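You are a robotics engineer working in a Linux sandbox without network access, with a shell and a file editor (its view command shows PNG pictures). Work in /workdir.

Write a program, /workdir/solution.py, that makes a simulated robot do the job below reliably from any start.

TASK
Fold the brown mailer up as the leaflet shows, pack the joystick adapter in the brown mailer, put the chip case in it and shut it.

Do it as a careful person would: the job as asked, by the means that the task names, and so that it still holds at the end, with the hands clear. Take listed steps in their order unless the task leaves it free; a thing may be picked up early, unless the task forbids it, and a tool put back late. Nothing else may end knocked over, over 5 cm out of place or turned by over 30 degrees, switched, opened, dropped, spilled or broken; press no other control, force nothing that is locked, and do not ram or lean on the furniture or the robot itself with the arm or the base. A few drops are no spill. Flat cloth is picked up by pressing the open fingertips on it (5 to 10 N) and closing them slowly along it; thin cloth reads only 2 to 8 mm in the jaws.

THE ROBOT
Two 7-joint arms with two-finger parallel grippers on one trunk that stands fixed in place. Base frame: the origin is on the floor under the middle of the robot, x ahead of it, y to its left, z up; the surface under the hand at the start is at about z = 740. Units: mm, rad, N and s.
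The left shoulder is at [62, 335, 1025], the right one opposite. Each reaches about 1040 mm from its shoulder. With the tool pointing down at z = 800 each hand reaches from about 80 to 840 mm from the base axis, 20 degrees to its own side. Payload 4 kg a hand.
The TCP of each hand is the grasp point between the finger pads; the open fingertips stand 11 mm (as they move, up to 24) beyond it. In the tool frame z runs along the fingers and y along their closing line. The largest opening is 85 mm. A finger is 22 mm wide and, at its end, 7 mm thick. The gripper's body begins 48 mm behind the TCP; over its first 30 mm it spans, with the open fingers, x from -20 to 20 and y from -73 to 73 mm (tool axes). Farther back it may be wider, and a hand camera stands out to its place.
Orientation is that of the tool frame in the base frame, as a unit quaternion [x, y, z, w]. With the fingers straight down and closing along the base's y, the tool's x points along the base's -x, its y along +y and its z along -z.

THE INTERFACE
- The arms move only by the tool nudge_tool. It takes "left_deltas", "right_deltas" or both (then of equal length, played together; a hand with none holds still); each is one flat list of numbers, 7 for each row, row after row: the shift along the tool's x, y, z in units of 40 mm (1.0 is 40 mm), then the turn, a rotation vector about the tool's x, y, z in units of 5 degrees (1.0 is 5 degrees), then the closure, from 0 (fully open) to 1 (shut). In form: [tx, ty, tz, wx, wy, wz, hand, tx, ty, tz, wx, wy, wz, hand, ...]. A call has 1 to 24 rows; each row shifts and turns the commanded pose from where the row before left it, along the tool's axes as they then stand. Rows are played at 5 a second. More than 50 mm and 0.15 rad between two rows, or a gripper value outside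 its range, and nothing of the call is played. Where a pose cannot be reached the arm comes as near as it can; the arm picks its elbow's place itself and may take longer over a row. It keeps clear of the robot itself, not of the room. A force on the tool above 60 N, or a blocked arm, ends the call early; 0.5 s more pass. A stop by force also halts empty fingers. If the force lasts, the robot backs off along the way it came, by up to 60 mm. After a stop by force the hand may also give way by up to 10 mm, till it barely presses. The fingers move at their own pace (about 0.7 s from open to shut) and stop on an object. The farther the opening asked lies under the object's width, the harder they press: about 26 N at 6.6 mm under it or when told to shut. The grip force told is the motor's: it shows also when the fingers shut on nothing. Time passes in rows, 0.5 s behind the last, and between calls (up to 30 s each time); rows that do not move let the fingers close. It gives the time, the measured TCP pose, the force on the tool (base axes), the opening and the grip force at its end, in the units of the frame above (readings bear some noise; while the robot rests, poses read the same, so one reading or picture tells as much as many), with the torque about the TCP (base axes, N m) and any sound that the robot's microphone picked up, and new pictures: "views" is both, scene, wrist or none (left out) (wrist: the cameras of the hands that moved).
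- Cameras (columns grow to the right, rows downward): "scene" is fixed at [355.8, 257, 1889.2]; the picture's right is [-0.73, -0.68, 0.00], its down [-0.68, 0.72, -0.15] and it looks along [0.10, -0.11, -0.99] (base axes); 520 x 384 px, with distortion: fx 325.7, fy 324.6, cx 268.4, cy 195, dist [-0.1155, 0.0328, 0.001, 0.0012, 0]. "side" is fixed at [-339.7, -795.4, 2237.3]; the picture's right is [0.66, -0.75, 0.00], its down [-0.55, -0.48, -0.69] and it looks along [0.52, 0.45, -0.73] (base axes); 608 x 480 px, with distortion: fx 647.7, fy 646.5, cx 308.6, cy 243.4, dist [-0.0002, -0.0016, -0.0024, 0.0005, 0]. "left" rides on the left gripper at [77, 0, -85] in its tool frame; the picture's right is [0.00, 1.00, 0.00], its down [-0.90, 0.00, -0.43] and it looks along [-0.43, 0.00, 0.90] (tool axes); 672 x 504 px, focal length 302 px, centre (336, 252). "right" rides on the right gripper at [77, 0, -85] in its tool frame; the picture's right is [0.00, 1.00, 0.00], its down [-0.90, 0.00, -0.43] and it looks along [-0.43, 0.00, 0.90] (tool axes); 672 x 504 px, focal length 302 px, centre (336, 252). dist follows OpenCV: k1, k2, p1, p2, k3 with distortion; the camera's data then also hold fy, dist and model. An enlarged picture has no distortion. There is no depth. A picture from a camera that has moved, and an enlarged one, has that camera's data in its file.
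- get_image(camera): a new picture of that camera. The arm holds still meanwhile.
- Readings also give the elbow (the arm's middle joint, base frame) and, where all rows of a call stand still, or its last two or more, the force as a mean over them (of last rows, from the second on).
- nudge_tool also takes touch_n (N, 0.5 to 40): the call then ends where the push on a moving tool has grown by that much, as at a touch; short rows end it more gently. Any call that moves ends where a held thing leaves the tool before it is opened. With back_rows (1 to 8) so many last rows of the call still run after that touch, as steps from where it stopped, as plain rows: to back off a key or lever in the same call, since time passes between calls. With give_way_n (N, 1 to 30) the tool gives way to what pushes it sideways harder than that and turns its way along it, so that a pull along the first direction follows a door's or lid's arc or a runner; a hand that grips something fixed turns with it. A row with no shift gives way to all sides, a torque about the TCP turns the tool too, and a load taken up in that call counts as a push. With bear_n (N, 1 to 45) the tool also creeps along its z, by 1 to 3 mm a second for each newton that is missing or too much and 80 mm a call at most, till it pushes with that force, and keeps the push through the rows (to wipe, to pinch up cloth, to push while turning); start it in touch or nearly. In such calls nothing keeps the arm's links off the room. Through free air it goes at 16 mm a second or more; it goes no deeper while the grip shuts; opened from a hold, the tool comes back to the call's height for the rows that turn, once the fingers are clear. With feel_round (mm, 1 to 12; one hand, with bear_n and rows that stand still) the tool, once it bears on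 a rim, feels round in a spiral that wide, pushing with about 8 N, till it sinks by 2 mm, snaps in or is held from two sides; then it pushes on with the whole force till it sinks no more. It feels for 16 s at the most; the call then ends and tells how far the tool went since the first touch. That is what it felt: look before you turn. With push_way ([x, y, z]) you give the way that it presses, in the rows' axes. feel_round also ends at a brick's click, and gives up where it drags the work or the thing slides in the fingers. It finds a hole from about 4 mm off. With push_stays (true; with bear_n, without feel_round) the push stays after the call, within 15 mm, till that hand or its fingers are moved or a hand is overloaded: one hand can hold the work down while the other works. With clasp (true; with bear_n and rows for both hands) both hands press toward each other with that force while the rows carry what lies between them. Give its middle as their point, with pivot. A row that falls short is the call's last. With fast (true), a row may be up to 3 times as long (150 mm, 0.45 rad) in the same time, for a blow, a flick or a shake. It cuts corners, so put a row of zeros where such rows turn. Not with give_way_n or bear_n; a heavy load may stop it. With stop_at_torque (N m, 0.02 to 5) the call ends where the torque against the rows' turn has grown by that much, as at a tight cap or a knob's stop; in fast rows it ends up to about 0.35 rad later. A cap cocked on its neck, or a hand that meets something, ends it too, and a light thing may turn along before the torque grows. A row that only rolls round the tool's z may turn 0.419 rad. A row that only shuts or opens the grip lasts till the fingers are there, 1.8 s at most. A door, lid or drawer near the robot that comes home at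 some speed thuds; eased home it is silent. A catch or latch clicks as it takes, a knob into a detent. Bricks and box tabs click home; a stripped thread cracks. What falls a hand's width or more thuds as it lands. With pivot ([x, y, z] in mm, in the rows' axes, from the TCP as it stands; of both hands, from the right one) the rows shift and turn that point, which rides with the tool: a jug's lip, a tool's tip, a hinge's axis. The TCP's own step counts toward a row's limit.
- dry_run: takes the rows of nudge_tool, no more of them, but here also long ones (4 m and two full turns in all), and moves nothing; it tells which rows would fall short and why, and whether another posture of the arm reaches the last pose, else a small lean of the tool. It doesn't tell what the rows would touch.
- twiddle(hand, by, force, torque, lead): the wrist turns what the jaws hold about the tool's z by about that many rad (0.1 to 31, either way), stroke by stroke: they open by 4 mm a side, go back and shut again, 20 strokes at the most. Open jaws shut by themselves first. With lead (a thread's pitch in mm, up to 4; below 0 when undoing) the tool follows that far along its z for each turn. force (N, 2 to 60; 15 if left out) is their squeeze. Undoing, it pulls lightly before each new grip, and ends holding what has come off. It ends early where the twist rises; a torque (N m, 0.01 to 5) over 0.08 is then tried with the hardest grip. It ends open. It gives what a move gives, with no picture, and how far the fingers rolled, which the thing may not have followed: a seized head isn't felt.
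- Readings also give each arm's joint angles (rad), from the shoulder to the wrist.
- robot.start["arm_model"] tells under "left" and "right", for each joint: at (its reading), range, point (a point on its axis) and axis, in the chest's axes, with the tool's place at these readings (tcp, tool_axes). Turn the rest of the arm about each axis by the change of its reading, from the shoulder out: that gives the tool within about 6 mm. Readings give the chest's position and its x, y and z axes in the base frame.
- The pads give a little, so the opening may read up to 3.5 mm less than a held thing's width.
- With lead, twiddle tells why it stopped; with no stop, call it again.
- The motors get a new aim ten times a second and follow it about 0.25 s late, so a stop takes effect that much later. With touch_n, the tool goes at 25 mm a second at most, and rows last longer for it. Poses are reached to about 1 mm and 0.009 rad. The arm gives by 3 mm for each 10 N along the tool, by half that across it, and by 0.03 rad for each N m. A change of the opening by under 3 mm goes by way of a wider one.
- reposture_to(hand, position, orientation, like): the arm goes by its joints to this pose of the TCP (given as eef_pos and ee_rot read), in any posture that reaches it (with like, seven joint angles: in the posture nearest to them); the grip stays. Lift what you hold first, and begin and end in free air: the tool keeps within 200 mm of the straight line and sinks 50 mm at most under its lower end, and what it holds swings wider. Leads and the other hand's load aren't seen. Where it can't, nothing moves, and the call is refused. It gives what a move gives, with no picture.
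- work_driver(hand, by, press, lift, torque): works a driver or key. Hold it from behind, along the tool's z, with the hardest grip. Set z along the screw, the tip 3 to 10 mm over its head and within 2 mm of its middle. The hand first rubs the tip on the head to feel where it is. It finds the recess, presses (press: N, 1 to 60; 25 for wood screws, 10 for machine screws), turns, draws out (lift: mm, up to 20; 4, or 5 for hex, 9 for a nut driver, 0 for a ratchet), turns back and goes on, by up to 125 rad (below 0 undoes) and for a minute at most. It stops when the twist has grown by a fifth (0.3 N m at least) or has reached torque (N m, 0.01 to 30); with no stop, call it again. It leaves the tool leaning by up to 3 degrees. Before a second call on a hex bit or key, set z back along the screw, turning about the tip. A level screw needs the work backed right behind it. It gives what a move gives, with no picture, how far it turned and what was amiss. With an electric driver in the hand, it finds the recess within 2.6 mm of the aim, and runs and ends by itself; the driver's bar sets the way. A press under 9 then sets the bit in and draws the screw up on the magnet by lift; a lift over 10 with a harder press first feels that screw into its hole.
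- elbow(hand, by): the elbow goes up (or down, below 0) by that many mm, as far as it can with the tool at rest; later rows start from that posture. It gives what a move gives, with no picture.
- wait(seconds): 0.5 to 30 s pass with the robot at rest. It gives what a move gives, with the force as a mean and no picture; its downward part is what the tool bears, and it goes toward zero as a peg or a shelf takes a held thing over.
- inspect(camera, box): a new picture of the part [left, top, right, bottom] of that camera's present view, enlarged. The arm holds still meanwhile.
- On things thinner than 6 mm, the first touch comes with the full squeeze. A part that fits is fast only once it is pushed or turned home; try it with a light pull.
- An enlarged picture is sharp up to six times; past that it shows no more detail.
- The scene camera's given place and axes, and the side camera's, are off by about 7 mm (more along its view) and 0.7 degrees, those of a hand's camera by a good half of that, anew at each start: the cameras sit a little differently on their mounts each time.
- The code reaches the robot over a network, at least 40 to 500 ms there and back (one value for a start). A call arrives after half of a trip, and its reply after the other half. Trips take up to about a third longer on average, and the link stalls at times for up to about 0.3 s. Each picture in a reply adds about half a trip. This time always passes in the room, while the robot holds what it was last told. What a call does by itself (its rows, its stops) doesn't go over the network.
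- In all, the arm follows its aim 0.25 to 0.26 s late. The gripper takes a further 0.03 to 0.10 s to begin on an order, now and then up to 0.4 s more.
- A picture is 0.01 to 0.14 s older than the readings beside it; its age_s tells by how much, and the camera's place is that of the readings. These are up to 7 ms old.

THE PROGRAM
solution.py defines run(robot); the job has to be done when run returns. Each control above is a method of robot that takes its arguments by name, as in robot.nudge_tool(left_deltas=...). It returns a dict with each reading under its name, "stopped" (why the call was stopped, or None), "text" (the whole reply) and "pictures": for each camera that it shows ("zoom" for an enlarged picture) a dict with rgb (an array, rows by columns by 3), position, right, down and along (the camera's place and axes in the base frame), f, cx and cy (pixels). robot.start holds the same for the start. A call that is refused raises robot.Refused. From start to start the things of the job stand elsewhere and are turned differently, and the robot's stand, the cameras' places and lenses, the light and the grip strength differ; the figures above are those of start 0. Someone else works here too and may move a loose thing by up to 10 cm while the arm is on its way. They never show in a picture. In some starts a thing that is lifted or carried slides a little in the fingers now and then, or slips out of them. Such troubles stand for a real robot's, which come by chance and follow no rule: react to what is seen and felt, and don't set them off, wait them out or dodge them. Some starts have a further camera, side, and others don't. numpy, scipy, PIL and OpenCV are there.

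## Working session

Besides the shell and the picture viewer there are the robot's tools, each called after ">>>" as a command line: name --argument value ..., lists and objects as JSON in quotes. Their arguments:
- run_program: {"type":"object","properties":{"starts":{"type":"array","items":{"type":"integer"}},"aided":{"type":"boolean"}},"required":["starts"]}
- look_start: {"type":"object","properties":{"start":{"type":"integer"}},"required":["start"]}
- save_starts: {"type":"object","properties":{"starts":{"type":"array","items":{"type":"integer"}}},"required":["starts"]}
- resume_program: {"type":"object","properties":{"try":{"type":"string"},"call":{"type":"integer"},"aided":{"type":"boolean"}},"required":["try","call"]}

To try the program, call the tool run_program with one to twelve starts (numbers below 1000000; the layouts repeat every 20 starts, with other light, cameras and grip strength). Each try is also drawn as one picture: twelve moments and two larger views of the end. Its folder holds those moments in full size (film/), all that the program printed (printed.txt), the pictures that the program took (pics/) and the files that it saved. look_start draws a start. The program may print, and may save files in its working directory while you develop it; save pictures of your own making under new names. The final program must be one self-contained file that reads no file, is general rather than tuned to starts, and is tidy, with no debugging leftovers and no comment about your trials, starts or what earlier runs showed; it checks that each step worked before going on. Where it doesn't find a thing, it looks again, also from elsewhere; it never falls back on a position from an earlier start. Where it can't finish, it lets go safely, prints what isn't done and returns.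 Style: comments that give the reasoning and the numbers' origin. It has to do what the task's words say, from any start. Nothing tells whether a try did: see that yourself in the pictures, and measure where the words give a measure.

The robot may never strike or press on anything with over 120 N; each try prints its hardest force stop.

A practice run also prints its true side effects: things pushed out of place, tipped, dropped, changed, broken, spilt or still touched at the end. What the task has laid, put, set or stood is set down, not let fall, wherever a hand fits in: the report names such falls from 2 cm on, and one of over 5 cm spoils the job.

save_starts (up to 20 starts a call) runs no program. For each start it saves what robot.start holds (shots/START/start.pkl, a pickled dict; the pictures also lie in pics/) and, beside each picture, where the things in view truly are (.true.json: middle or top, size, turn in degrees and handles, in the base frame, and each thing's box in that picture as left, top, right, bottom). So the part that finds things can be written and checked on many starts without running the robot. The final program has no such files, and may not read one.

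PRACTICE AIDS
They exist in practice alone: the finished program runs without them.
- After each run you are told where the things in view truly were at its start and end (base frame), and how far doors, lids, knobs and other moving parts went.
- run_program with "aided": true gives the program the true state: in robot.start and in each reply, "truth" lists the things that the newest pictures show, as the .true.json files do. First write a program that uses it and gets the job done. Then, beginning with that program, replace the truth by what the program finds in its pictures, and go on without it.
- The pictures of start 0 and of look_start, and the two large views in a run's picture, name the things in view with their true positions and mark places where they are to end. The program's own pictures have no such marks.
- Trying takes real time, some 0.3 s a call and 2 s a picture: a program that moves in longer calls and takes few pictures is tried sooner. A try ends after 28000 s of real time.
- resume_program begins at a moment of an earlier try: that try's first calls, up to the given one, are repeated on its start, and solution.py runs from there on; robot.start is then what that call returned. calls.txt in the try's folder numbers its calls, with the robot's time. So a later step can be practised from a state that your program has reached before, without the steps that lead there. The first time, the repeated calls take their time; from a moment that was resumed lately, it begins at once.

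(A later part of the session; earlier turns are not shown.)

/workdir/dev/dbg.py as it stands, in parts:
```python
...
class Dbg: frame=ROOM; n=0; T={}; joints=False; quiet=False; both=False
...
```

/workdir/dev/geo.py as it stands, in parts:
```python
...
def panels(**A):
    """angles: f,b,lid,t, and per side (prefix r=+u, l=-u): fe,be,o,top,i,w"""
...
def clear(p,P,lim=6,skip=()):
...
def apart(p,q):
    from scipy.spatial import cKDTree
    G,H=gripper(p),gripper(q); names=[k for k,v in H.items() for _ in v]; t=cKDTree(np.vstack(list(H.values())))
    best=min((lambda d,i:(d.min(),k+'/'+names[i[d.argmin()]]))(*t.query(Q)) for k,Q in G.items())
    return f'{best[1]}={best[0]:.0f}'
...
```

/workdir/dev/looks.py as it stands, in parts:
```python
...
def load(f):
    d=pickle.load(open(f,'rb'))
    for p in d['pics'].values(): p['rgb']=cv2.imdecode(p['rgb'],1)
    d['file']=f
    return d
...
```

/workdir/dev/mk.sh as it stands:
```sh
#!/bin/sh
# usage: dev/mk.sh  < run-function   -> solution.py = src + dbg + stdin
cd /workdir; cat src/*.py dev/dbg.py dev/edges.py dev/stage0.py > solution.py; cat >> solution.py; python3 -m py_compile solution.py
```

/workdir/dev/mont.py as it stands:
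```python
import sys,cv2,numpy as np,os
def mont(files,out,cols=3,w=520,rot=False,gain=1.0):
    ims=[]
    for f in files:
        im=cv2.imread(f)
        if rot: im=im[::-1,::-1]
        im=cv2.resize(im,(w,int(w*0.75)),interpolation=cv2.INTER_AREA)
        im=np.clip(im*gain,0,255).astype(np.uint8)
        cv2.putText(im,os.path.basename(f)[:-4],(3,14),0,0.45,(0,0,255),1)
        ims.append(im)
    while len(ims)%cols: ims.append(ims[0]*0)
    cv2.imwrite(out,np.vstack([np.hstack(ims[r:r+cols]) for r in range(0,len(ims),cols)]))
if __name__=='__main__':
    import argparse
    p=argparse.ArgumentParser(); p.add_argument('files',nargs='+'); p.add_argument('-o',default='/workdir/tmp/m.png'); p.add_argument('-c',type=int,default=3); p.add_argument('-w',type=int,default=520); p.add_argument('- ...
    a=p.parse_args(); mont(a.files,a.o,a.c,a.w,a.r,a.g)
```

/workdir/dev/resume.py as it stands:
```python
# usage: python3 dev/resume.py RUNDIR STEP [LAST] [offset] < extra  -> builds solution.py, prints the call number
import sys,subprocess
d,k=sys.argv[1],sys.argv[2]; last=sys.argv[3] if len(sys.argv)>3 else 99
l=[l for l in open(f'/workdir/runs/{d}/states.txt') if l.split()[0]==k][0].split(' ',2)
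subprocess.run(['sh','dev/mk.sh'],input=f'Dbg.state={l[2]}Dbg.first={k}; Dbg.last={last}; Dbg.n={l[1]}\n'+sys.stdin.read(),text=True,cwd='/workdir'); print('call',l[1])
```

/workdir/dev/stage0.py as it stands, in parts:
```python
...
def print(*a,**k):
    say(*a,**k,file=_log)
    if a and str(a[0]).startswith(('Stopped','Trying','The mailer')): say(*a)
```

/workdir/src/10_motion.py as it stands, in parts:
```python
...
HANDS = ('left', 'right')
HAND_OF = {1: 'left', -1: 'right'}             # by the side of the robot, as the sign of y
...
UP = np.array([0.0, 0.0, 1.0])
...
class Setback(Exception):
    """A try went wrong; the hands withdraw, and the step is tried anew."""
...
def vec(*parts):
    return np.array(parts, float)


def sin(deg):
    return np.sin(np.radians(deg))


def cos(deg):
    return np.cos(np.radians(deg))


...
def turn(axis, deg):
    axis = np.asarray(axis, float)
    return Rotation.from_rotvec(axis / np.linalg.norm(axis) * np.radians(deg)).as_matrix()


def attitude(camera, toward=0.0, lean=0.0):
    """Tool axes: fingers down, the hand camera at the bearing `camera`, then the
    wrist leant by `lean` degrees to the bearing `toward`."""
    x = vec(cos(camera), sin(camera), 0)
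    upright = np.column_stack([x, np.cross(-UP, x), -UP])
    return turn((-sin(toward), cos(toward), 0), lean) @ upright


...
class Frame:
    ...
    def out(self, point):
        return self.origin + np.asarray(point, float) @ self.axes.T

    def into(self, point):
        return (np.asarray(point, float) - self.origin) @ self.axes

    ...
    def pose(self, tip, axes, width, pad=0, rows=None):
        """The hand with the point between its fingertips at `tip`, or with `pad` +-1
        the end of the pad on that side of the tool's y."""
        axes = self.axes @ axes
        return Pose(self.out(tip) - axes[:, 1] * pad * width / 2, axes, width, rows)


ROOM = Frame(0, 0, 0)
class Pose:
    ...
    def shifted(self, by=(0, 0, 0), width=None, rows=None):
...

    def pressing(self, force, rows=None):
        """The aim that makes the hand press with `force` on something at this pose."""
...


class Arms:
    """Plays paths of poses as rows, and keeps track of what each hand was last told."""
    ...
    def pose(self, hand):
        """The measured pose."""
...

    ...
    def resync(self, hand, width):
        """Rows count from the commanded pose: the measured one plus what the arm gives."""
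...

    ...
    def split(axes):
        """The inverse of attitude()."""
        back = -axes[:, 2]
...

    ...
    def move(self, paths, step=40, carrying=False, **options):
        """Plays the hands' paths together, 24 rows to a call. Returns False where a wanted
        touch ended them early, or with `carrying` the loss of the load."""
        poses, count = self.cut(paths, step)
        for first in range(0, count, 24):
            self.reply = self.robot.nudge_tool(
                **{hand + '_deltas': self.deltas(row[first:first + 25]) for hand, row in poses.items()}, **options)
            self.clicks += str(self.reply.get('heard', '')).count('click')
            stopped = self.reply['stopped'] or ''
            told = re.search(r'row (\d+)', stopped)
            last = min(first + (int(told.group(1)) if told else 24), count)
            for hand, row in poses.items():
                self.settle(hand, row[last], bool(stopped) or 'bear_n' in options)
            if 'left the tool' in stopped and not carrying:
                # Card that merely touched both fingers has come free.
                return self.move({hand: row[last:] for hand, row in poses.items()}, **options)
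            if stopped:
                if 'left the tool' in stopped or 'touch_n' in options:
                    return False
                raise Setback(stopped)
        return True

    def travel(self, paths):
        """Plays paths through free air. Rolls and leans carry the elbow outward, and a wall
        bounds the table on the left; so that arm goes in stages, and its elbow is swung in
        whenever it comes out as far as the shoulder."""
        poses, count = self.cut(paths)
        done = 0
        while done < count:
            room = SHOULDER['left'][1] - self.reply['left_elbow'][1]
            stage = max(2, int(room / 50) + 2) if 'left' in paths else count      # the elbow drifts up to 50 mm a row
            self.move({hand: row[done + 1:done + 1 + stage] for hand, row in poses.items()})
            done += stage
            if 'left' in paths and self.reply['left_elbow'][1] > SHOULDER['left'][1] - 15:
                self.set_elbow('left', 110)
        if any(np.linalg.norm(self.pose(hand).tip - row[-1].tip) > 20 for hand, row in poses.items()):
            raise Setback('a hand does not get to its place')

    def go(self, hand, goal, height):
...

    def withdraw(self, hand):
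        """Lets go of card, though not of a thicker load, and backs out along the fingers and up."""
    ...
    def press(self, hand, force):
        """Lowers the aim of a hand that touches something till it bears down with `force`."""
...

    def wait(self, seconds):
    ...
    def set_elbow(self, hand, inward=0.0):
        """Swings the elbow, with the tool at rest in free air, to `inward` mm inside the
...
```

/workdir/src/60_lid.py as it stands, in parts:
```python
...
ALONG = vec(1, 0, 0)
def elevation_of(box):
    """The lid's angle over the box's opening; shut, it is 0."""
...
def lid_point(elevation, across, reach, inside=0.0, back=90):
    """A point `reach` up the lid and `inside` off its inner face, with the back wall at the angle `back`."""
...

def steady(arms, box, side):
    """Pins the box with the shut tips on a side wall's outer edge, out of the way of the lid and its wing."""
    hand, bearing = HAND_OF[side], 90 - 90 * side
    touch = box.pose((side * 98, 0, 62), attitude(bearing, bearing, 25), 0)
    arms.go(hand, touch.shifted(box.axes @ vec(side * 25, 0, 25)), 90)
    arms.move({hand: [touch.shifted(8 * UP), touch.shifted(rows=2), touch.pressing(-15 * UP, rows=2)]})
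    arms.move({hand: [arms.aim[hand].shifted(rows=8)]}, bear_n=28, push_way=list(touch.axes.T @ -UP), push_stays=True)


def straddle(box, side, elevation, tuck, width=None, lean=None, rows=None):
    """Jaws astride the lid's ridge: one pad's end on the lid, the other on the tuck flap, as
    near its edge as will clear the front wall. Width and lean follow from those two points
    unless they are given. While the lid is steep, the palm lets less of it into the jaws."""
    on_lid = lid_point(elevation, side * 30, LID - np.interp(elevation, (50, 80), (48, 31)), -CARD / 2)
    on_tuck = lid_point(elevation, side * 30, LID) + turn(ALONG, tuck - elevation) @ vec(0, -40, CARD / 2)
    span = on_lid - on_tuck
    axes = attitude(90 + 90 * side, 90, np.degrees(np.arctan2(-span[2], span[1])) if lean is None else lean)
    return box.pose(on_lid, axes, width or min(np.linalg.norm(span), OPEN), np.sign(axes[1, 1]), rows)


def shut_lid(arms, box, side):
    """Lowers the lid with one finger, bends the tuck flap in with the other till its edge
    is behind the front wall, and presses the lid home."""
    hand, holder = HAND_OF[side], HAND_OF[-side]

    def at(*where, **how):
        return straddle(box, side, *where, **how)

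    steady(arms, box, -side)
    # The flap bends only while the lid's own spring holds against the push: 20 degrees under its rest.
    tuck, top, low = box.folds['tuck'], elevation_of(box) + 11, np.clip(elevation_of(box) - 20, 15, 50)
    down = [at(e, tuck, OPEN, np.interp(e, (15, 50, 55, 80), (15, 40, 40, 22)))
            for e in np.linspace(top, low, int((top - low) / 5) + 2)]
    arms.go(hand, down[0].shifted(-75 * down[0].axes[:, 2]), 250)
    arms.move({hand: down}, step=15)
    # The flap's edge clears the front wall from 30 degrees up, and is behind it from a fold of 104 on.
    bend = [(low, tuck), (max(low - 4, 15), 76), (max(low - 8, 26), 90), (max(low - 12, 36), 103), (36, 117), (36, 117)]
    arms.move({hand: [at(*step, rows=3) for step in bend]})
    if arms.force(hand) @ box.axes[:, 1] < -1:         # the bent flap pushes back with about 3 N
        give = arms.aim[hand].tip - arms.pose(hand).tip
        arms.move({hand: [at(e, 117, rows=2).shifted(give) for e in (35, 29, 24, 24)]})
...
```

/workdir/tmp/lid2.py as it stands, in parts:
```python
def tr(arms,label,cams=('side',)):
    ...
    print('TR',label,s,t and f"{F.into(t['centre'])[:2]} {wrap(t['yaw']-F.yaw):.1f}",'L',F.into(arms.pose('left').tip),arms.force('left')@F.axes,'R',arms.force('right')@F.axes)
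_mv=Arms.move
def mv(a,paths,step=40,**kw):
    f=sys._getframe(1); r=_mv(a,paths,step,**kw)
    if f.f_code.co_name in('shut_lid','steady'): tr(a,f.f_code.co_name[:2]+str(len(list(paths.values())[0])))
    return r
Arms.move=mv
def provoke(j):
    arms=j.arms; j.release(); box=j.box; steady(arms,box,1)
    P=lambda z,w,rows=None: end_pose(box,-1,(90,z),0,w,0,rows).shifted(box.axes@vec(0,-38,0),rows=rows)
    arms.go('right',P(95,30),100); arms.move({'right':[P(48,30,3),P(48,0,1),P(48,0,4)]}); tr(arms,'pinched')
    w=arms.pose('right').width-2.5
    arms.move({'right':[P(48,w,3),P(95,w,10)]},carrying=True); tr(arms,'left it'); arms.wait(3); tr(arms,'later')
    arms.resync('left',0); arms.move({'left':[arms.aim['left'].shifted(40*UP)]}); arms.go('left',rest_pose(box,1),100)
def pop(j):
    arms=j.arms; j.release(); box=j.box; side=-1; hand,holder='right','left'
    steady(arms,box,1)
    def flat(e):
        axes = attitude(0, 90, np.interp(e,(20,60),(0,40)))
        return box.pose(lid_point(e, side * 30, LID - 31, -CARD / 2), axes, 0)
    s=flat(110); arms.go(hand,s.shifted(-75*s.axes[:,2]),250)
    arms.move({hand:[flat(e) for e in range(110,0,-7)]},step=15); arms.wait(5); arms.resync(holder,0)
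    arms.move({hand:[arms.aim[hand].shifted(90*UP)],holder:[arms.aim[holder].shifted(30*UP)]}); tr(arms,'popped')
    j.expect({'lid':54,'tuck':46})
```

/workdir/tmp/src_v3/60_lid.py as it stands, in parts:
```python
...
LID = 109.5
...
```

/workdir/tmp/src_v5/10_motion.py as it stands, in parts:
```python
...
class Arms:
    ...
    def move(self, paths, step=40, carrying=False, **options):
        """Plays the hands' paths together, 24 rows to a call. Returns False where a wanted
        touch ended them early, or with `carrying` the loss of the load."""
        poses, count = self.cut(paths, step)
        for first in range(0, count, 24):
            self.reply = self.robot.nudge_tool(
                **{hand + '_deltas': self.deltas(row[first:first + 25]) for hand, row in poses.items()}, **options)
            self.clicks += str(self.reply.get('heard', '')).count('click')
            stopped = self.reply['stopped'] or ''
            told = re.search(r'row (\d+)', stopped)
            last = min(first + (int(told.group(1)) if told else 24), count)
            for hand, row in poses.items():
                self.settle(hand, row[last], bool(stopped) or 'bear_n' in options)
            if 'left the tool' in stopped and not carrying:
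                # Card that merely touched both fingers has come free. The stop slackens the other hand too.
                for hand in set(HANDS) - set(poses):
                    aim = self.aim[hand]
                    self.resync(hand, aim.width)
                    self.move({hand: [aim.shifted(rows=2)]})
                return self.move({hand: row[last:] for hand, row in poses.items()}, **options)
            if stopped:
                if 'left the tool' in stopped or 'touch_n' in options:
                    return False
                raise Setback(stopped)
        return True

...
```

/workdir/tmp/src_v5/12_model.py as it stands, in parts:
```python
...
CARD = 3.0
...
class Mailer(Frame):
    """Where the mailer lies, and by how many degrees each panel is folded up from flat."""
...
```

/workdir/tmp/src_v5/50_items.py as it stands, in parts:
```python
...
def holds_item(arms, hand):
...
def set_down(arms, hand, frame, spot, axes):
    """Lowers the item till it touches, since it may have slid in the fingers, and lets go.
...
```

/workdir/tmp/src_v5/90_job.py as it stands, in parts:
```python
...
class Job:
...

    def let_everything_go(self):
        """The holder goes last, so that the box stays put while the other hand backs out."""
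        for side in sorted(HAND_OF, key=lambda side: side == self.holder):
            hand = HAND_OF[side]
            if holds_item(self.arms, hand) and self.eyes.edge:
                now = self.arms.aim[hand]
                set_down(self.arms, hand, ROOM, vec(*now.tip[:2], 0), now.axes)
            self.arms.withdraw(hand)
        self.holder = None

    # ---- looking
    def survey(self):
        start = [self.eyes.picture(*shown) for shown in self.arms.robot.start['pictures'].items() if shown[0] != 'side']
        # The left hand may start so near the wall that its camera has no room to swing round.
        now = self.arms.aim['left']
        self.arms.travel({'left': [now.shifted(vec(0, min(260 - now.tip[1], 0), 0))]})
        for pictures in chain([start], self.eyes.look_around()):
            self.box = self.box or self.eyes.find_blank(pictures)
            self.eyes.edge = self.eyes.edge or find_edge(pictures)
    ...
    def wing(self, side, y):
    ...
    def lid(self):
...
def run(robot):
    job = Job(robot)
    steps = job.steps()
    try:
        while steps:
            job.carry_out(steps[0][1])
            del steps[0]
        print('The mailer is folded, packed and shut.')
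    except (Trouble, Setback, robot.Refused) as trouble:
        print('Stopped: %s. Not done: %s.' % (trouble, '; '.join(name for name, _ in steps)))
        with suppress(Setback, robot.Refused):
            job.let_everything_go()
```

>>> resume_program --try "047_start4" --call 275 --aided true

```text
start 4: the program ran to its end; ended at 664 s after 46 calls; force stops 0; side effects: none; picture: runs/053_start4/film.png
truly, at the start (base frame, mm): brown mailer middle [507.0, 218.0, 741.0], turned -101.0 degrees; joystick adapter middle [540.0, 497.0, 748.0], turned 127.0 degrees; brown mailer inside top [511.0, 217.0, 743.0], turned -101.0 degrees; chip case middle [657.0, -33.0, 748.0], turned 71.0 degrees; brown mailer left front ear middle [445.0, 348.0, 741.0], turned to -0.0 degrees (shut 90.0, open 0.0); brown mailer front wall middle [422.0, 235.0, 741.0], turned to 0.0 degrees (shut 90.0, open 0.0); teal club t-shirt middle [618.0, -507.0, 766.0]; brown mailer left outer wall middle [531.0, 340.0, 741.0], turned to -0.0 degrees (shut 90.0, open 0.0); brown mailer left wall top middle [538.0, 373.0, 741.0], turned to 0.0 degrees (shut 90.0, open 0.0); brown mailer right front ear middle [401.0, 122.0, 741.0], turned to -0.0 degrees (shut 90.0, open 0.0); brown mailer left inner wall middle [544.0, 406.0, 741.0], turned to 0.0 degrees (shut 90.0, open 0.0); brown mailer right outer wall middle [483.0, 97.0, 741.0], turned to -0.0 degrees (shut 90.0, open 0.0); brown mailer left back ear middle [613.0, 314.0, 741.0], turned to 0.0 degrees (shut 90.0, open 0.0); brown mailer back wall middle [593.0, 201.0, 741.0], turned to -0.0 degrees (shut 90.0, open 0.0); brown mailer right wall top middle [476.0, 63.0, 741.0], turned to 0.0 degrees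 (shut 90.0, open 0.0); brown mailer right inner wall middle [470.0, 31.0, 741.0], turned to 0.0 degrees (shut 90.0, open 0.0)
truly, at the end (base frame, mm): brown mailer middle [519.0, -105.0, 741.0], turned 94.0 degrees; joystick adapter middle [525.0, -119.0, 751.0], turned 95.0 degrees; brown mailer inside top [515.0, -105.0, 743.0], turned 94.0 degrees; chip case middle [528.0, -166.0, 751.0], turned 95.0 degrees; brown mailer left lid wing middle [498.0, -190.0, 856.0], turned to 88.1 degrees (shut 90.0, open 0.0); brown mailer left wall top middle [526.0, -195.0, 803.0], turned to 84.9 degrees (shut 90.0, open 0.0); brown mailer right lid wing middle [486.0, -25.0, 856.0], turned to 89.3 degrees (shut 90.0, open 0.0); brown mailer right wall top middle [512.0, -15.0, 803.0], turned to 81.2 degrees (shut 90.0, open 0.0); brown mailer left outer wall middle [526.0, -198.0, 772.0], turned to 89.6 degrees (shut 90.0, open 0.0); brown mailer left front ear middle [558.0, -192.0, 771.0], turned to 89.5 degrees (shut 90.0, open 0.0); brown mailer left inner wall middle [526.0, -191.0, 773.0], turned to 94.4 degrees (shut 90.0, open 0.0); brown mailer right outer wall middle [512.0, -12.0, 772.0], turned to 89.6 degrees (shut 90.0, open 0.0); brown mailer right front ear middle [544.0, -13.0, 771.0], turned to 89.5 degrees (shut 90.0, open 0.0); brown mailer right inner wall middle [512.0, -19.0, 774.0], turned to 98.0 degrees (shut 90.0, open 0.0); brown mailer tuck flap middle [501.0, -106.0, 921.0], turned to 63.9 degrees (shut 90.0, open 0.0); brown mailer lid middle [470.0, -109.0, 857.0], turned to 4.6 degrees (shut 90.0, open 0.0)
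truly, parts that move: brown mailer left front ear turns from 90 (shut) to 0 (open) degrees: -0 at the start, -0 to 89.5 on the way, 89.5 at the end; brown mailer front wall turns from 90 (shut) to 0 (open) degrees: 0 at the start, 0 to 89.8 on the way, 89.8 at the end; brown mailer left outer wall turns from 90 (shut) to 0 (open) degrees: -0 at the start, -0 to 89.7 on the way, 89.6 at the end; brown mailer left wall top turns from 90 (shut) to 0 (open) degrees: 0 at the start, 0 to 85.6 on the way, 84.9 at the end; brown mailer right front ear turns from 90 (shut) to 0 (open) degrees: -0 at the start, -0 to 90.1 on the way, 89.5 at the end; brown mailer left inner wall turns from 90 (shut) to 0 (open) degrees: 0 at the start, 0 to 98.1 on the way, 94.4 at the end; brown mailer right outer wall turns from 90 (shut) to 0 (open) degrees: -0 at the start, -0 to 90.4 on the way, 89.6 at the end; brown mailer left back ear turns from 90 (shut) to 0 (open) degrees: 0 at the start, 0 to 0 on the way, 0 at the end
The mailer is folded, packed and shut.
```

```bash
cd /workdir && cat > dev/f.sh <<'E'
#!/bin/sh
# filter a log from stdin
sed -E 's/ cpu[0-9.]+//; s/ ey-?[0-9]+//; s/the held thing left the tool; the commanded pose is now the measured one/HELD/; s/ +$//; s/ +/ /g; s/\[ /[/g' | cut -c1-${1:-150}
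E
grep -E "^TR|STOP|RESULT|^@|steady" runs/053_start4/log.txt | grep -v '~' | sh dev/f.sh
```

```text
TR st3 fr=89.8 ba=89.9 li=-3.5 tu=56.0 e=93.6 tip[19.9 205.3] [3.3 -0.3] -0.1 L [97.9 0.3 62.4] [0.3 1.8 11.8] R [0.3 1. 0.4]
TR st1 fr=89.8 ba=89.9 li=-3.5 tu=56.0 e=93.6 tip[19.9 205.3] [3.3 -0.3] -0.1 L [98. -0.2 62. ] [2.6 6.7 25.9] R [-0.1 0.1 -0. ]
TR pinched fr=89.8 [3.3 -1.3] -0.1 L [97.9 -0.7 61.9] [2.9 5.1 28.3] R [3.3 0.2 0.4]
TR left it fr=89.8 [-10.7 -2.2] -1.1 L [97.7 -3.8 59.9] [2.5 0.6 25.2] R [5.5 -0.7 -4.4]
TR later fr=89.8 [-11.7 -2.2] -1.1 L [96.6 -3.8 59.8] [0.4 0.2 26.9] R [5.1 -0.3 -3.9]
@1 477,-101,94.1 s0.70 err[-0.8 1. ] 0.1 fr=90/90 ba=90/90 li=-2/-2 tu=55/56
TR st3 fr=89.8 ba=89.1 li=-1.6 [0.8 -1. ] -0.1 L [97.1 -0.7 61.7] [-0.1 0.4 10.1] R [-0. -0.4 -0.1]
TR st1 fr=89.8 ba=89.1 li=-1.6 [0.8 -1. ] -0.1 L [96.7 -1. 61.4] [2.4 4.7 25.5] R [-0.1 0.1 -0. ]
TR sh12 fr=89.8 ba=91.3 li=19.4 tu=49.2 e=69.3 tip[-35.2 183.8] [0.5 -6. ] 0.9 L [97.7 -3.9 60.9] [2.9 -0. 26. ] R [-2.2 16.9 23. ]
TR sh6 ba=91.3 li=12.8 tu=115.7 e=75.9 tip[-13.8 133.5] [-6.1 -42.7] -0.1 L [98.4 -0. 29.9] [0.5 -0.1 -0.1] R [-0.9 1.5 9.6]
TR sh1 fr=89.8 ba=91.3 li=4.7 tu=63.9 e=84.0 tip[-8. 190.3] [-6.1 -41.7] -0.1 L [98.2 -0.1 29.8] [-0.4 0. 0.6] R [-0.1 -0.5 0.2]
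TR sh1 fr=89.8 ba=91.3 li=4.6 tu=63.9 e=84.1 tip[-7.8 190.4] [-7.1 -41.6] -0.1 L [98. 0.5 69.6] [-0.6 0.5 -0.2] R [0.6 0.2 -0.7]
@2 518,-105,94.5 s0.96 err[-0.1 1. ] 0.5 fr=90/90 ba=91/91 li=5/5 tu=62/64
RESULT False
```

```bash
cd /workdir && ls runs/053_start4/pics/*.png | xargs -n1 basename | tr '\n' ' '; grep -vE "^TR" runs/053_start4/log.txt | sh dev/f.sh 120 | sed -n '8,34p'
```

```text
326_side.png 328_side.png 331_side.png 333_side.png 335_side.png 341_right.png 343_right.png 349_side.png 351_side.png 354_side.png 357_side.png 359_side.png 361_side.png 365_right.png 367_right.png #285 mv 603s r [-87.5 -37.7 46.9] d[2.5 0.3 -1.1] e0 F[3.3 0.2 0.4] w9.7
#287 mv 607s r [-85.8 -36.9 91.6] d[4.2 1.1 -3.4] e0 F[5.5 -0.7 -4.4] w12.8
#289 provoke 611s l [96.6 -3.8 59.8] F[0.4 0.2 26.9] w0.0
#289 provoke 611s r [-86.7 -37.4 92.5] F[5.1 -0.3 -3.9] w12.8
#291 mv 612s l [96.4 0.1 87. ] d[-0.1 3.9 -2.1] e1 F[-0.5 -0.1 -0.4] w0.0
#292 mv 614s l [143.7 -35.8 113.5] d[0.5 -0.8 -1.5] e0 F[0.6 -0.3 0.5] w0.0
#293 mv 616s l [191.5 -69.9 128.7] d[1.5 0.1 -1.3] e0 F[-0.2 -0.1 0.6] w0.0
== 15 shut the lid try 0 #293 616s
#294 mv 617s r [-187.5 -70.2 128.5] d[2.5 -0.2 -1.5] e0 F[-0. -0.3 -1.8] w10.1
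#296 mv 619s r [-179.9 18.3 251.1] d[0.1 -1.7 1.1] e0 F[-0.5 -0.8 0.4] w85.0 thud
#298 mv 622s r [-190.8 -67.6 130.8] d[-0.8 2.4 0.8] e0 F[0. 0.5 -0.3] w0.0
@1 477,-101,94.1 s0.70 err[-0.8 1. ] 0.1 fr=90/90 ba=90/90 li=-2/-2 tu=55/56
#299 mv 625s l [220.2 -54.9 114.2] d[1.5 0.6 0.4] e0 F[0.3 -1.2 -1.5] w0.0
#300 mv 627s l [145.8 -13.2 96.1] d[-1.1 0.7 0.2] e0 F[0.3 -0.2 0.4] w0.0
#301 mv 629s l [121.9 -1.1 87.5] d[-1.1 -1.1 0.5] e0 F[0.6 0.4 -0.4] w0.0
#302 mv 630s l [97.1 -0.7 61.7] d[-0.9 -0.7 5.7] e1 F[-0.1 0.4 10.1] w0.0
#304 mv 633s l [96.7 -1. 61.4] d[-1.3 -1. 5.4] e2 F[2.4 4.7 25.5] w0.0
#306 mv 638s r [-30.2 62.4 223.1] d[-0.2 -2.8 -0.8] e0 F[-0.4 -0.2 -0.1] w85.0
#307 mv 642s r [-31. -10.6 153. ] d[-1. 3.8 15.1] e3 F[-2.2 16.9 23. ] w85.0
#309 mv 647s r [-29.8 -14.5 99.8] d[0.2 1.6 6. ] e1 F[-0.9 1.5 9.6] w59.6
#311 mv 650s r [-30.5 -15.7 233.7] d[-0.5 0.4 -0.1] e0 F[-0.1 -0.5 0.2] w80.0
#313 mv 652s l [98. 0.5 69.6] d[-0.2 0.6 -0.2] e0 F[-0.6 0.5 -0.2] w0.0
#315 mv 654s l [150.9 -41.5 118.1] d[-0.8 -0.8 0.6] e0 F[0. 0.1 -0.5] w0.0
#316 mv 656s l [190.2 -69.5 129.6] d[0.2 0.5 -0.4] e0 F[0.5 -0.4 0.6] w0.0
#317 mv 660s r [-189.4 -69.5 128.7] d[0.6 0.5 -1.3] e0 F[0.3 -0. 0.1] w0.2
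#319 mv 662s r [-178.1 19.7 251.2] d[1.9 -0.3 1.2] e0 F[-0.4 -0.4 -0.3] w85.0
#321 mv 664s r [-187.9 -68.3 130.3] d[2.1 1.7 0.3] e0 F[0.3 -0.5 0. ] w0.0
```

```bash
cd /workdir && python3 - <<'E'
import cv2,json,numpy as np
o=[]
for n in ('351','354','357'):
    im=cv2.imread(f'runs/053_start4/pics/{n}_side.png'); c=json.load(open(f'runs/053_start4/pics/{n}_side.json'))
    d=np.array([477,-101,850])-c['position']; z=d@c['along']; x=int(c['cx']+c['f']*(d@c['right'])/z); y=int(c['cy']+c['f']*(d@c['down'])/z)
    o.append(cv2.resize(im[y-60:y+60,x-60:x+60],None,fx=3.5,fy=3.5,interpolation=cv2.INTER_CUBIC))
cv2.imwrite('tmp/m.png',np.hstack(o))
E
```

```text
(no output)
```

View /workdir/tmp/m.png

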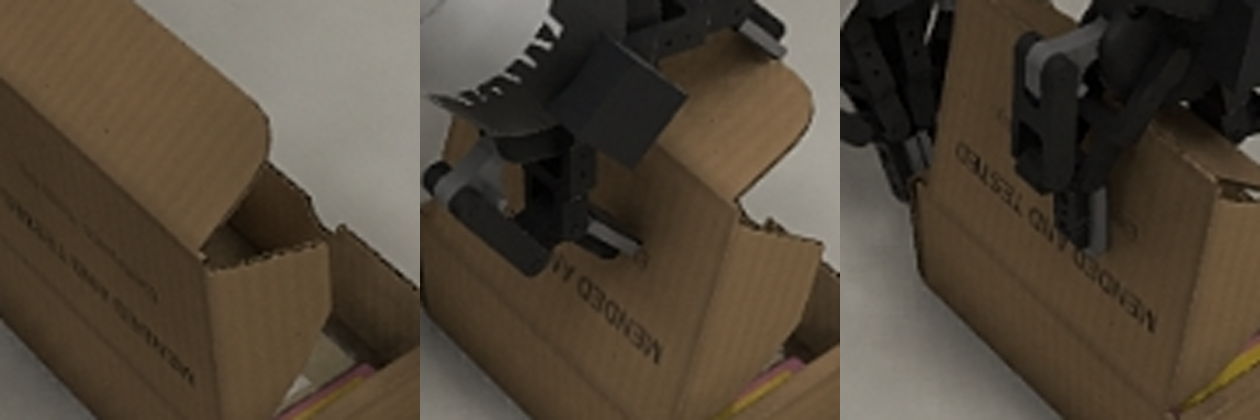

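```bash
cd /workdir && python3 - <<'E'
p='src/60_lid.py'; s=open(p).read()
a=s.index('def steady(')
s=s[:a]+'''def steady(arms, box, side):
    """Pins the box with the shut tips on a side wall's outer edge, out of the way of the lid and its wing."""
    hand, bearing = HAND_OF[side], 90 - 90 * side
    touch = box.pose((side * 98, 0, 62), attitude(bearing, bearing, 25), 0)
    arms.go(hand, touch.shifted(box.axes @ vec(side * 25, 0, 25)), 90)
    arms.move({hand: [touch.shifted(8 * UP), touch.shifted(rows=2), touch.pressing(-24 * UP, rows=3)]})
    arms.press(hand, 22)


def astride(box, side, elevation, fold, gap):
    """Jaws astride the lid's ridge. The front pad's end is on the tuck flap, as near its edge
    as will clear the front wall; the rear pad's end is `gap` above the lid."""
    radius, width = 40, 54
    point = lid_point(elevation, side * 30, LID) + turn(ALONG, fold - elevation) @ vec(0, -radius, CARD / 2)
    rise = radius * sin(fold) + CARD / 2 * (1 - cos(fold)) + gap
    lean = np.clip(elevation - np.degrees(np.arcsin(min(rise / width, 1))), -30, 35)      # the wrist goes to -38
    axes = attitude(90 + 90 * side, 90, lean)
    return box.pose(point, axes, width, -np.sign(axes[1, 1]))


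def tuck_in(arms, box, side):
    """Friction keeps one fingertip on the flap, which so lowers the lid and bends the flap
    at once. Only at the end, where the push would lift the lid, does the other finger bear
    on that. Returns whether the flap's edge went down behind the front wall."""
    hand, top, rest = HAND_OF[side], elevation_of(box), box.folds['tuck']
    # The edge clears the front wall from 30 degrees up, and is behind it from a fold of 104 on.
    way = [(top + 6, rest, 8), (top, rest, 8), (top - 10, 72, 8), (max(top - 25, 27), 86, 8),
           (np.clip(top - 40, 36, 48), 101, 6), (38, 111, 2), (35, 117, -1), (29, 117, -2), (24, 117, -2), (24, 117, -2)]
    path = [astride(box, side, *step) for first, last in zip(way, way[1:]) for step in np.linspace(first, last, 4)[1:]]
    arms.go(hand, path[0].shifted(-40 * path[0].axes[:, 2]), 250)
    # Should the card slip from between both fingers, the stop slackens the holder and the box may slide.
    if not arms.move({hand: path}, step=15, carrying=True):
        return False
    force = arms.force(hand) @ box.axes
    return force[1] < -1 and force[2] < 10             # the bent flap pushes back; on the wall's edge it would push up


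def press_lid(arms, box, side):
    """The rear finger presses the lid home and strokes it forward, which draws the back wall upright."""
    hand, axes = HAND_OF[side], attitude(90 + 90 * side, 90, -15)
    path = [box.pose(lid_point(elevation, side * 30, reach, -CARD / 2), axes, 80, np.sign(axes[1, 1]), rows)
            for elevation, reach, rows in ((22, 54, 4), (16, 58, 2), (10, 62, 2), (5, 66, 2), (-1, 70, 2), (-4, 72, 2))]
    arms.move({hand: path})
    arms.press(hand, 10)
    arms.move({hand: [arms.aim[hand].shifted(box.axes @ vec(0, -12, 0), rows=5)]})
    # The hinge's crease loses some of its spring while the lid is held down.
    arms.wait(6)


def shut_lid(arms, box, side):
    hand, holder = HAND_OF[side], HAND_OF[-side]
    steady(arms, box, -side)
    if tuck_in(arms, box, side):
        press_lid(arms, box, side)
    arms.move({hand: [arms.aim[hand].shifted(width=80, rows=2), arms.aim[hand].shifted(150 * UP, 80, rows=9)]})
    arms.move({holder: [arms.aim[holder].shifted(35 * UP, rows=3)]})
'''
open(p,'w').write(s)
p='src/10_motion.py'; s=open(p).read()
s=s.replace("""                # Card that merely touched both fingers has come free.
""","""                # Card that merely touched both fingers has come free. The stop slackens the other hand too.
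                for hand in set(HANDS) - set(poses):
                    aim = self.aim[hand]
                    self.resync(hand, aim.width)
                    self.move({hand: [aim.shifted(rows=2)]})
""")
open(p,'w').write(s)
E
cat > tmp/g.py <<'E'
exec(open('/workdir/dev/geo.py').read())
M=Mailer(0,0,0)
H=M.pose((98,0,62),attitude(0,0,25),0)
def PP(e,t): 
    return panels(f=90,b=90,lid=90-e,t=t,**{s+k:v for s in 'rl' for k,v in dict(fe=90,be=90,o=90,top=82,i=98,w=88).items()})
for e,t,g in [(104,57,8),(94,72,8),(79,86,8),(69,86,8),(48,101,6),(38,111,2),(35,117,-1),(24,117,-2),(35,44,8),(25,72,8),(27,86,8),(36,101,6)]:
    p=astride(M,-1,e,t,g); P=PP(e,t); sp=Arms.split(p.axes)
    print(e,t,f'lean{sp[2]*np.sign(sp[1]):.0f}',M.into(p.tip),apart(p,H),'|',clear(p,P,9))
E
python3 tmp/g.py
```

```text
104 57 lean35 [-30.   78.9 183.5] pad+/bbox=120 | pad+:t=-1 back+:t=2
94 72 lean33 [-30.   50.2 173.3] cam/bbox=97 | pad+:t=0 back+:t=6 pad-:lid=8
79 86 lean13 [-30.   22.  160.5] cam/bbox=65 | pad+:t=0 back+:t=7 pad-:lid=8
69 86 lean3 [-30.    5.5 153. ] cam/bbox=58 | pad+:t=0 back+:t=7 pad-:lid=8
48 101 lean-13 [-30.  -15.7 118.7] cam/bbox=42 | pad+:t=-0 pad-:lid=6 back+:t=9
38 111 lean-12 [-30.  -16.5  97.7] cam/bbox=33 | pad+:t=-0 pad-:lid=2 back+:t=9
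35 117 lean-8 [-30.  -13.5  89.7] cam/bbox=30 | pad-:lid=-1 pad+:t=-0 back-:lid=8 back+:t=9
24 117 lean-18 [-30.  -17.2  75.2] cam/bbox=29 | pad-:lid=-1 pad+:t=0 pad+:f=6 back+:f=6 back-:lid=7 back+:t=9
35 44 lean-7 [-30.  -46.1 123.9] cam/bbox=48 | pad+:t=-0 back+:t=5 pad-:lid=8
25 72 lean-30 [-30.  -47.7  94. ] cam/bbox=68 | pad+:t=-0 pad-:lid=5 back+:t=7
27 86 lean-30 [-30.  -39.6  92.2] cam/bbox=60 | pad+:t=-0 pad-:lid=4 back+:t=8
36 101 lean-25 [-30.  -25.8 102.5] cam/bbox=45 | pad+:t=-0 pad-:lid=6 back+:t=9
```

```bash
cd /workdir && python3 - <<'E'
s=open('tmp/lid2.py').read()
a=s.index('_mv=Arms.move'); b=s.index('def pop(j)')
s=s[:a]+'''_mv=Arms.move
def mv(a,paths,step=40,**kw):
    f=sys._getframe(1)
    if f.f_code.co_name=='tuck_in' and Dbg.trace:
        P=paths['right']
        for k in range(3,27,3):
            r=_mv(a,{'right':P[0 if k==3 else k:k+3]},step,**kw); tr(a,f'k{k}')
            if not r: break
        return r
    r=_mv(a,paths,step,**kw)
    if f.f_code.co_name in('press_lid','tuck_in'): tr(a,f.f_code.co_name[:2]+str(len(list(paths.values())[0])))
    return r
Arms.move=mv; Dbg.trace=True
'''+s[b:].replace('; arms.resync(holder,0)','')
open('tmp/lid2.py','w').write(s)
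E
(cat tmp/lid2.py; echo "Job.carry_out=lambda j,step:print('RESULT',step())") | python3 dev/resume.py 047_start4 15
```

```text
call 275
```

>>> resume_program --try "047_start4" --call 275 --aided true

```text
start 4: the program ran to its end; ended at 635 s after 37 calls; force stops 0; side effects: none; picture: runs/054_start4/film.png
truly, at the start (base frame, mm): brown mailer middle [507.0, 218.0, 741.0], turned -101.0 degrees; joystick adapter middle [540.0, 497.0, 748.0], turned 127.0 degrees; brown mailer inside top [511.0, 217.0, 743.0], turned -101.0 degrees; chip case middle [657.0, -33.0, 748.0], turned 71.0 degrees; brown mailer left front ear middle [445.0, 348.0, 741.0], turned to -0.0 degrees (shut 90.0, open 0.0); brown mailer front wall middle [422.0, 235.0, 741.0], turned to 0.0 degrees (shut 90.0, open 0.0); teal club t-shirt middle [618.0, -507.0, 766.0]; brown mailer left outer wall middle [531.0, 340.0, 741.0], turned to -0.0 degrees (shut 90.0, open 0.0); brown mailer left wall top middle [538.0, 373.0, 741.0], turned to 0.0 degrees (shut 90.0, open 0.0); brown mailer right front ear middle [401.0, 122.0, 741.0], turned to -0.0 degrees (shut 90.0, open 0.0); brown mailer left inner wall middle [544.0, 406.0, 741.0], turned to 0.0 degrees (shut 90.0, open 0.0); brown mailer right outer wall middle [483.0, 97.0, 741.0], turned to -0.0 degrees (shut 90.0, open 0.0); brown mailer left back ear middle [613.0, 314.0, 741.0], turned to 0.0 degrees (shut 90.0, open 0.0); brown mailer back wall middle [593.0, 201.0, 741.0], turned to -0.0 degrees (shut 90.0, open 0.0); brown mailer right wall top middle [476.0, 63.0, 741.0], turned to 0.0 degrees (shut 90.0, open 0.0); brown mailer right inner wall middle [470.0, 31.0, 741.0], turned to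 0.0 degrees (shut 90.0, open 0.0)
truly, at the end (base frame, mm): brown mailer middle [492.0, -56.0, 741.0], turned 78.0 degrees; joystick adapter middle [499.0, -30.0, 751.0], turned 78.0 degrees; brown mailer inside top [488.0, -55.0, 743.0], turned 78.0 degrees; chip case middle [484.0, -89.0, 751.0], turned 78.0 degrees; brown mailer left wall top middle [474.0, -144.0, 803.0], turned to 82.2 degrees (shut 90.0, open 0.0); brown mailer left lid wing middle [447.0, -131.0, 856.0], turned to 88.5 degrees (shut 90.0, open 0.0); brown mailer left front ear middle [505.0, -151.0, 771.0], turned to 89.5 degrees (shut 90.0, open 0.0); brown mailer left outer wall middle [473.0, -148.0, 772.0], turned to 89.6 degrees (shut 90.0, open 0.0); brown mailer left inner wall middle [474.0, -141.0, 773.0], turned to 97.0 degrees (shut 90.0, open 0.0); brown mailer tuck flap middle [469.0, -51.0, 925.0], turned to 56.2 degrees (shut 90.0, open 0.0); brown mailer right lid wing middle [480.0, 30.0, 856.0], turned to 89.7 degrees (shut 90.0, open 0.0); brown mailer front wall middle [548.0, -68.0, 772.0], turned to 89.8 degrees (shut 90.0, open 0.0); brown mailer right wall top middle [511.0, 32.0, 803.0], turned to 80.5 degrees (shut 90.0, open 0.0); brown mailer lid middle [441.0, -46.0, 857.0], turned to 4.2 degrees (shut 90.0, open 0.0); brown mailer right outer wall middle [511.0, 35.0, 772.0], turned to 89.6 degrees (shut 90.0, open 0.0); brown mailer right inner wall middle [510.0, 28.0, 774.0], turned to 98.7 degrees (shut 90.0, open 0.0)
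truly, parts that move: brown mailer left front ear turns from 90 (shut) to 0 (open) degrees: -0 at the start, -0 to 89.5 on the way, 89.5 at the end; brown mailer front wall turns from 90 (shut) to 0 (open) degrees: 0 at the start, 0 to 89.8 on the way, 89.8 at the end; brown mailer left outer wall turns from 90 (shut) to 0 (open) degrees: -0 at the start, -0 to 89.6 on the way, 89.6 at the end; brown mailer left wall top turns from 90 (shut) to 0 (open) degrees: 0 at the start, 0 to 82.2 on the way, 82.2 at the end; brown mailer right front ear turns from 90 (shut) to 0 (open) degrees: -0 at the start, -0 to 90 on the way, 89.5 at the end; brown mailer left inner wall turns from 90 (shut) to 0 (open) degrees: 0 at the start, 0 to 97.1 on the way, 97 at the end; brown mailer right outer wall turns from 90 (shut) to 0 (open) degrees: -0 at the start, -0 to 90.4 on the way, 89.6 at the end; brown mailer left back ear turns from 90 (shut) to 0 (open) degrees: 0 at the start, 0 to 0 on the way, 0 at the end
The mailer is folded, packed and shut.
```

```bash
cd /workdir && grep -E "^TR|STOP|RESULT|^@" runs/054_start4/log.txt | grep -v '~' | sh dev/f.sh
```

```text
@1 478,-5,90.1 s0.95 err[-0.3 0.3] 0.1 fr=90/90 ba=90/90 li=-4/-4 tu=55/56
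TR k3 fr=89.8 ba=89.9 li=4.3 tu=58.0 e=85.8 tip[-0.1 197.4] [0.3 -1.3] -0.1 L [97.8 -0.8 60.7] [2. 4.5 21. ] R [-0.2 0.1 0.5]
TR k6 fr=89.8 ba=89.9 li=4.7 tu=57.8 e=85.4 tip[-0.9 197.1] [0.3 -1.3] -0.1 L [97.8 -0.9 60.7] [3.4 4.2 20.4] R [-0.2 -0.3 0.8]
TR k9 fr=89.8 ba=89.9 li=5.2 tu=58.5 e=84.9 tip[-2.4 196. ] [0.3 -1.3] -0.1 L [97.8 -0.9 60.7] [2. 3.6 20.3] R [-0.6 0.9 0.3]
TR k12 fr=89.8 ba=89.9 li=5.2 tu=58.2 e=84.9 tip[-2.3 196.3] [0.3 -1.3] -0.1 L [97.8 -1. 60.7] [2.5 3.7 22.2] R [0.7 0.8 1.1]
TR k15 fr=89.8 ba=89.9 li=5.2 tu=58.2 e=84.9 tip[-2.3 196.3] [0.3 -1.3] -0.1 L [97.8 -1. 60.7] [3. 4.7 21.7] R [0. 0.3 -0.2]
TR k18 fr=89.8 ba=89.9 li=5.2 tu=58.1 e=84.9 tip[-2.2 196.4] [0.3 -1.3] -0.1 L [97.8 -1.1 60.7] [2.3 4.1 21.6] R [-0.2 -0.6 -0.8]
TR k21 fr=89.8 ba=89.9 li=5.3 tu=58.1 e=84.8 tip[-2.5 196.3] [0.3 -1.3] -0.1 L [97.8 -1.1 60.7] [2.8 4.1 20.7] R [0.2 0.1 -0.7]
TR k24 fr=89.8 ba=89.9 li=5.3 tu=58.0 e=84.8 tip[-2.4 196.3] [0.3 -1.3] -0.1 L [97.8 -1.1 60.7] [2.8 3.5 20.4] R [0.4 0.4 0.4]
@2 491,-56,78.1 s0.97 err[-0.5 0.7] 0.1 fr=90/90 ba=90/90 li=5/4 tu=54/56
RESULT False
```

```bash
cd /workdir && grep -E " r \[" runs/054_start4/log.txt | sh dev/f.sh 120 | sed -n '4,12p'; cat > tmp/crop.py <<'E'
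import cv2,json,glob,sys,numpy as np
run,c0=sys.argv[1],np.array(eval(sys.argv[2])); F=sorted(glob.glob(f'runs/{run}/pics/*_side.png')); F=[F[int(k)] for k in sys.argv[3:]]
o=[]
for f in F:
    im=cv2.imread(f); c=json.load(open(f[:-3]+'json'))
    d=c0-c['position']; z=d@c['along']; x=int(c['cx']+c['f']*(d@c['right'])/z); y=int(c['cy']+c['f']*(d@c['down'])/z)
    o.append(cv2.resize(im[y-60:y+60,x-60:x+60],None,fx=3,fy=3,interpolation=cv2.INTER_CUBIC))
cv2.imwrite('tmp/m.png',np.hstack(o))
E
python3 tmp/crop.py 054_start4 '(470,-20,880)' 0 1 3
```

```text
#287 mv 608s r [-27.2 86.5 215.9] d[2.8 -1.3 -0.7] e0 F[-0.1 -0.4 0. ] w54.5
#288 mv 611s r [-31. 40.6 175.6] d[-1. 10.2 5.3] e8 F[-0.2 0.1 0.5] w54.9
#290 mv 613s r [-31.4 39.2 175.4] d[-1.4 34.3 22.7] e28 F[-0.2 -0.3 0.8] w54.9
#292 mv 614s r [-31.4 38.7 174.4] d[-1.4 54.4 55.7] e43 F[-0.6 0.9 0.3] w54.4
#294 mv 616s r [-31.5 38.7 174.6] d[-1.5 55.2 76.9] e42 F[0.7 0.8 1.1] w54.4
#296 mv 617s r [-31.4 38.8 174.6] d[-1.4 52.3 84.9] e38 F[0. 0.3 -0.2] w54.7
#298 mv 618s r [-31.4 38.8 174.6] d[-1.4 54.6 93.1] e43 F[-0.2 -0.6 -0.8] w54.7
#300 mv 619s r [-31.4 38.8 174.6] d[-1.4 56. 99.4] e48 F[0.2 0.1 -0.7] w54.7
#302 mv 620s r [-31.4 38.8 174.6] d[-1.4 56. 99.4] e48 F[0.4 0.4 0.4] w54.7
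```

View /workdir/tmp/m.png

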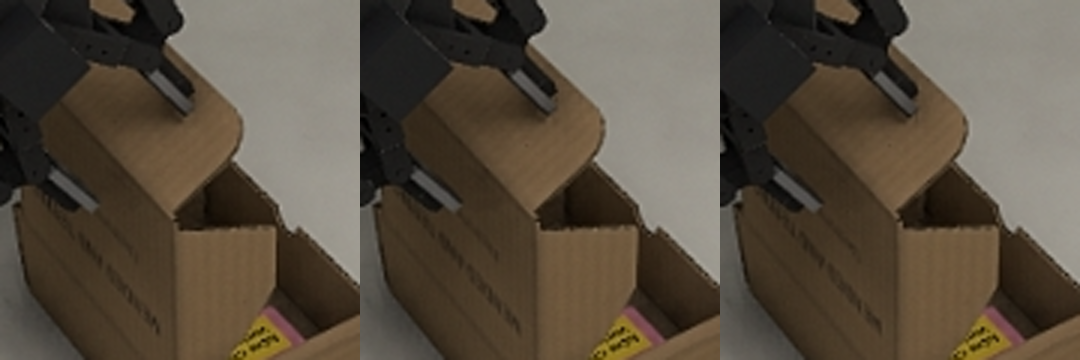

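```bash
cd /workdir && sed -n '286,296p' runs/054_start4/calls.txt | cut -c1-260; grep -E "^#(287|288|290|30[3-9])" runs/054_start4/log.txt | cut -c1-170; ls runs/054_start4/film; python3 dev/mont.py runs/054_start4/pics/$(ls runs/054_start4/pics | grep side.png | sed -n 2p) -c 1 -w 700
```

```text
286 603.2 s nudge_tool
287 608.3 s nudge_tool
288 611.4 s nudge_tool
289 611.5 s get_image
290 613.2 s nudge_tool
291 613.4 s get_image
292 614.5 s nudge_tool
293 614.6 s get_image
294 615.6 s nudge_tool
295 615.8 s get_image
296 616.7 s nudge_tool
#287 mv 608s r [-27.2  86.5 215.9] d[ 2.8 -1.3 -0.7] e0 F[-0.1 -0.4  0. ] w54.5 ey-228   
#288 mv 611s r [-31.   40.6 175.6] d[-1.  10.2  5.3] e8 F[-0.2  0.1  0.5] w54.9 ey-177   
#290 mv 613s r [-31.4  39.2 175.4] d[-1.4 34.3 22.7] e28 F[-0.2 -0.3  0.8] w54.9 ey-174   
#304 mv 622s r [-31.6  39.5 179. ] d[  -0.2    0.8 -145.4] e0 F[0.3 0.4 0.2] w80.7 ey-173   
#305 mv 623s l [97.6 -0.3 85.5] d[-0.4 -0.3  0.6] e0 F[ 0.4  0.4 -0.3] w0.0 ey60   
#306 mv 625s l [145.3 -34.4 115.6] d[1.5 0.7 0.6] e0 F[-0.7 -0.4  0.2] w0.0 ey103   
#307 mv 627s l [189.3 -69.8 130.1] d[-0.7  0.2  0.1] e0 F[-0.7  0.1  0.6] w0.0 ey139   
#308 mv 630s r [-189.3  -69.8  130.1] d[0.7 0.2 0.1] e0 F[ 0.6  0.6 -0.5] w0.0 ey-266   
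00_582s.png
01_582s.png
02_582s.png
03_613s.png
04_613s.png
05_613s.png
06_613s.png
07_613s.png
08_613s.png
09_635s.png
10_635s.png
11_635s.png
```

View /workdir/tmp/m.png

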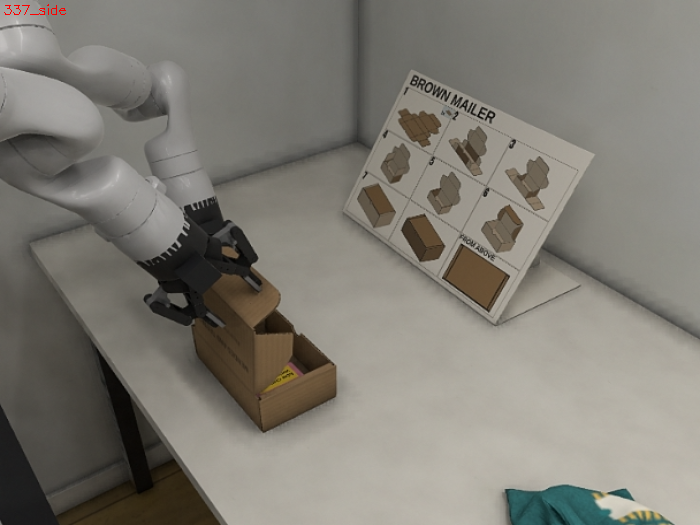

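```bash
cd /workdir && python3 - <<'E'
p='src/10_motion.py'; s=open(p).read()
s=s.replace("""        if any(np.linalg.norm(self.pose(hand).tip - row[-1].tip) > 20 for hand, row in poses.items()):
            raise Setback('a hand does not get to its place')
""","")
s=s.replace("""                raise Setback(stopped)
        return True
""","""                raise Setback(stopped)
            # An arm stops short without a word where it nears the other one. Loads account for up to 15 mm.
            miss = max(np.linalg.norm(self.pose(hand).tcp - row[last].tcp) for hand, row in poses.items())
            if miss > 25 and 'bear_n' not in options:
                raise Setback('a hand does not get to its place')
        return True
""")
open(p,'w').write(s)
p='src/90_job.py'; s=open(p).read()
a=s.index("    def let_everything_go"); b=s.index("    # ---- looking")
s=s[:a]+'''    def let_everything_go(self):
        """The holder goes last, so that the box stays put while the other hand backs out.
        A second round frees a hand to which the other was in the way."""
        for side in 2 * sorted(HAND_OF, key=lambda side: side == self.holder):
            hand = HAND_OF[side]
            with suppress(Setback):
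                if holds_item(self.arms, hand) and self.eyes.edge:
                    now = self.arms.aim[hand]
                    set_down(self.arms, hand, ROOM, vec(*now.tip[:2], 0), now.axes)
                self.arms.withdraw(hand)
        self.holder = None

'''+s[b:]
s=s.replace("with suppress(Setback, robot.Refused):","with suppress(robot.Refused):")
open(p,'w').write(s)
p='src/60_lid.py'; s=open(p).read()
s=s.replace("""vec(side * 25, 0, 25)), 90)
""","""vec(side * 25, 0, 25)), 90)
    arms.set_elbow(hand, 20)
""")
s=s.replace("""path[0].axes[:, 2]), 250)
""","""path[0].axes[:, 2]), 250)
    arms.set_elbow(hand)
""")
open(p,'w').write(s)
E
for s in 0 1 2 3 5 6 7 8 9 10; do grep -E "shut_lid|press" runs/052_start$s/log.txt | sed -n '/shut_lid/,$p' | grep -oE " [lr] \[|ey-?[0-9]+" | paste - - | awk '{k=$1; v=substr($3,3); if(k=="l")L=v; else {if(!n++)R0=v; if(v+0>R||n==1)R=v+0}} END{printf "L%s R%s..%s; ",L,R0,R}'; done; (cat tmp/lid2.py; echo "Job.carry_out=lambda j,step:print('RESULT',step())") | python3 dev/resume.py 047_start4 15
```

```text
L126 R-257..-145; L128 R-248..-128; L129 R-252..-136; L132 R-254..-131; L130 R-253..-140; L124 R-254..-128; L129 R-254..-130; L132 R-245..-128; L115 R-256..-133; L123 R-261..-142; call 275
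```

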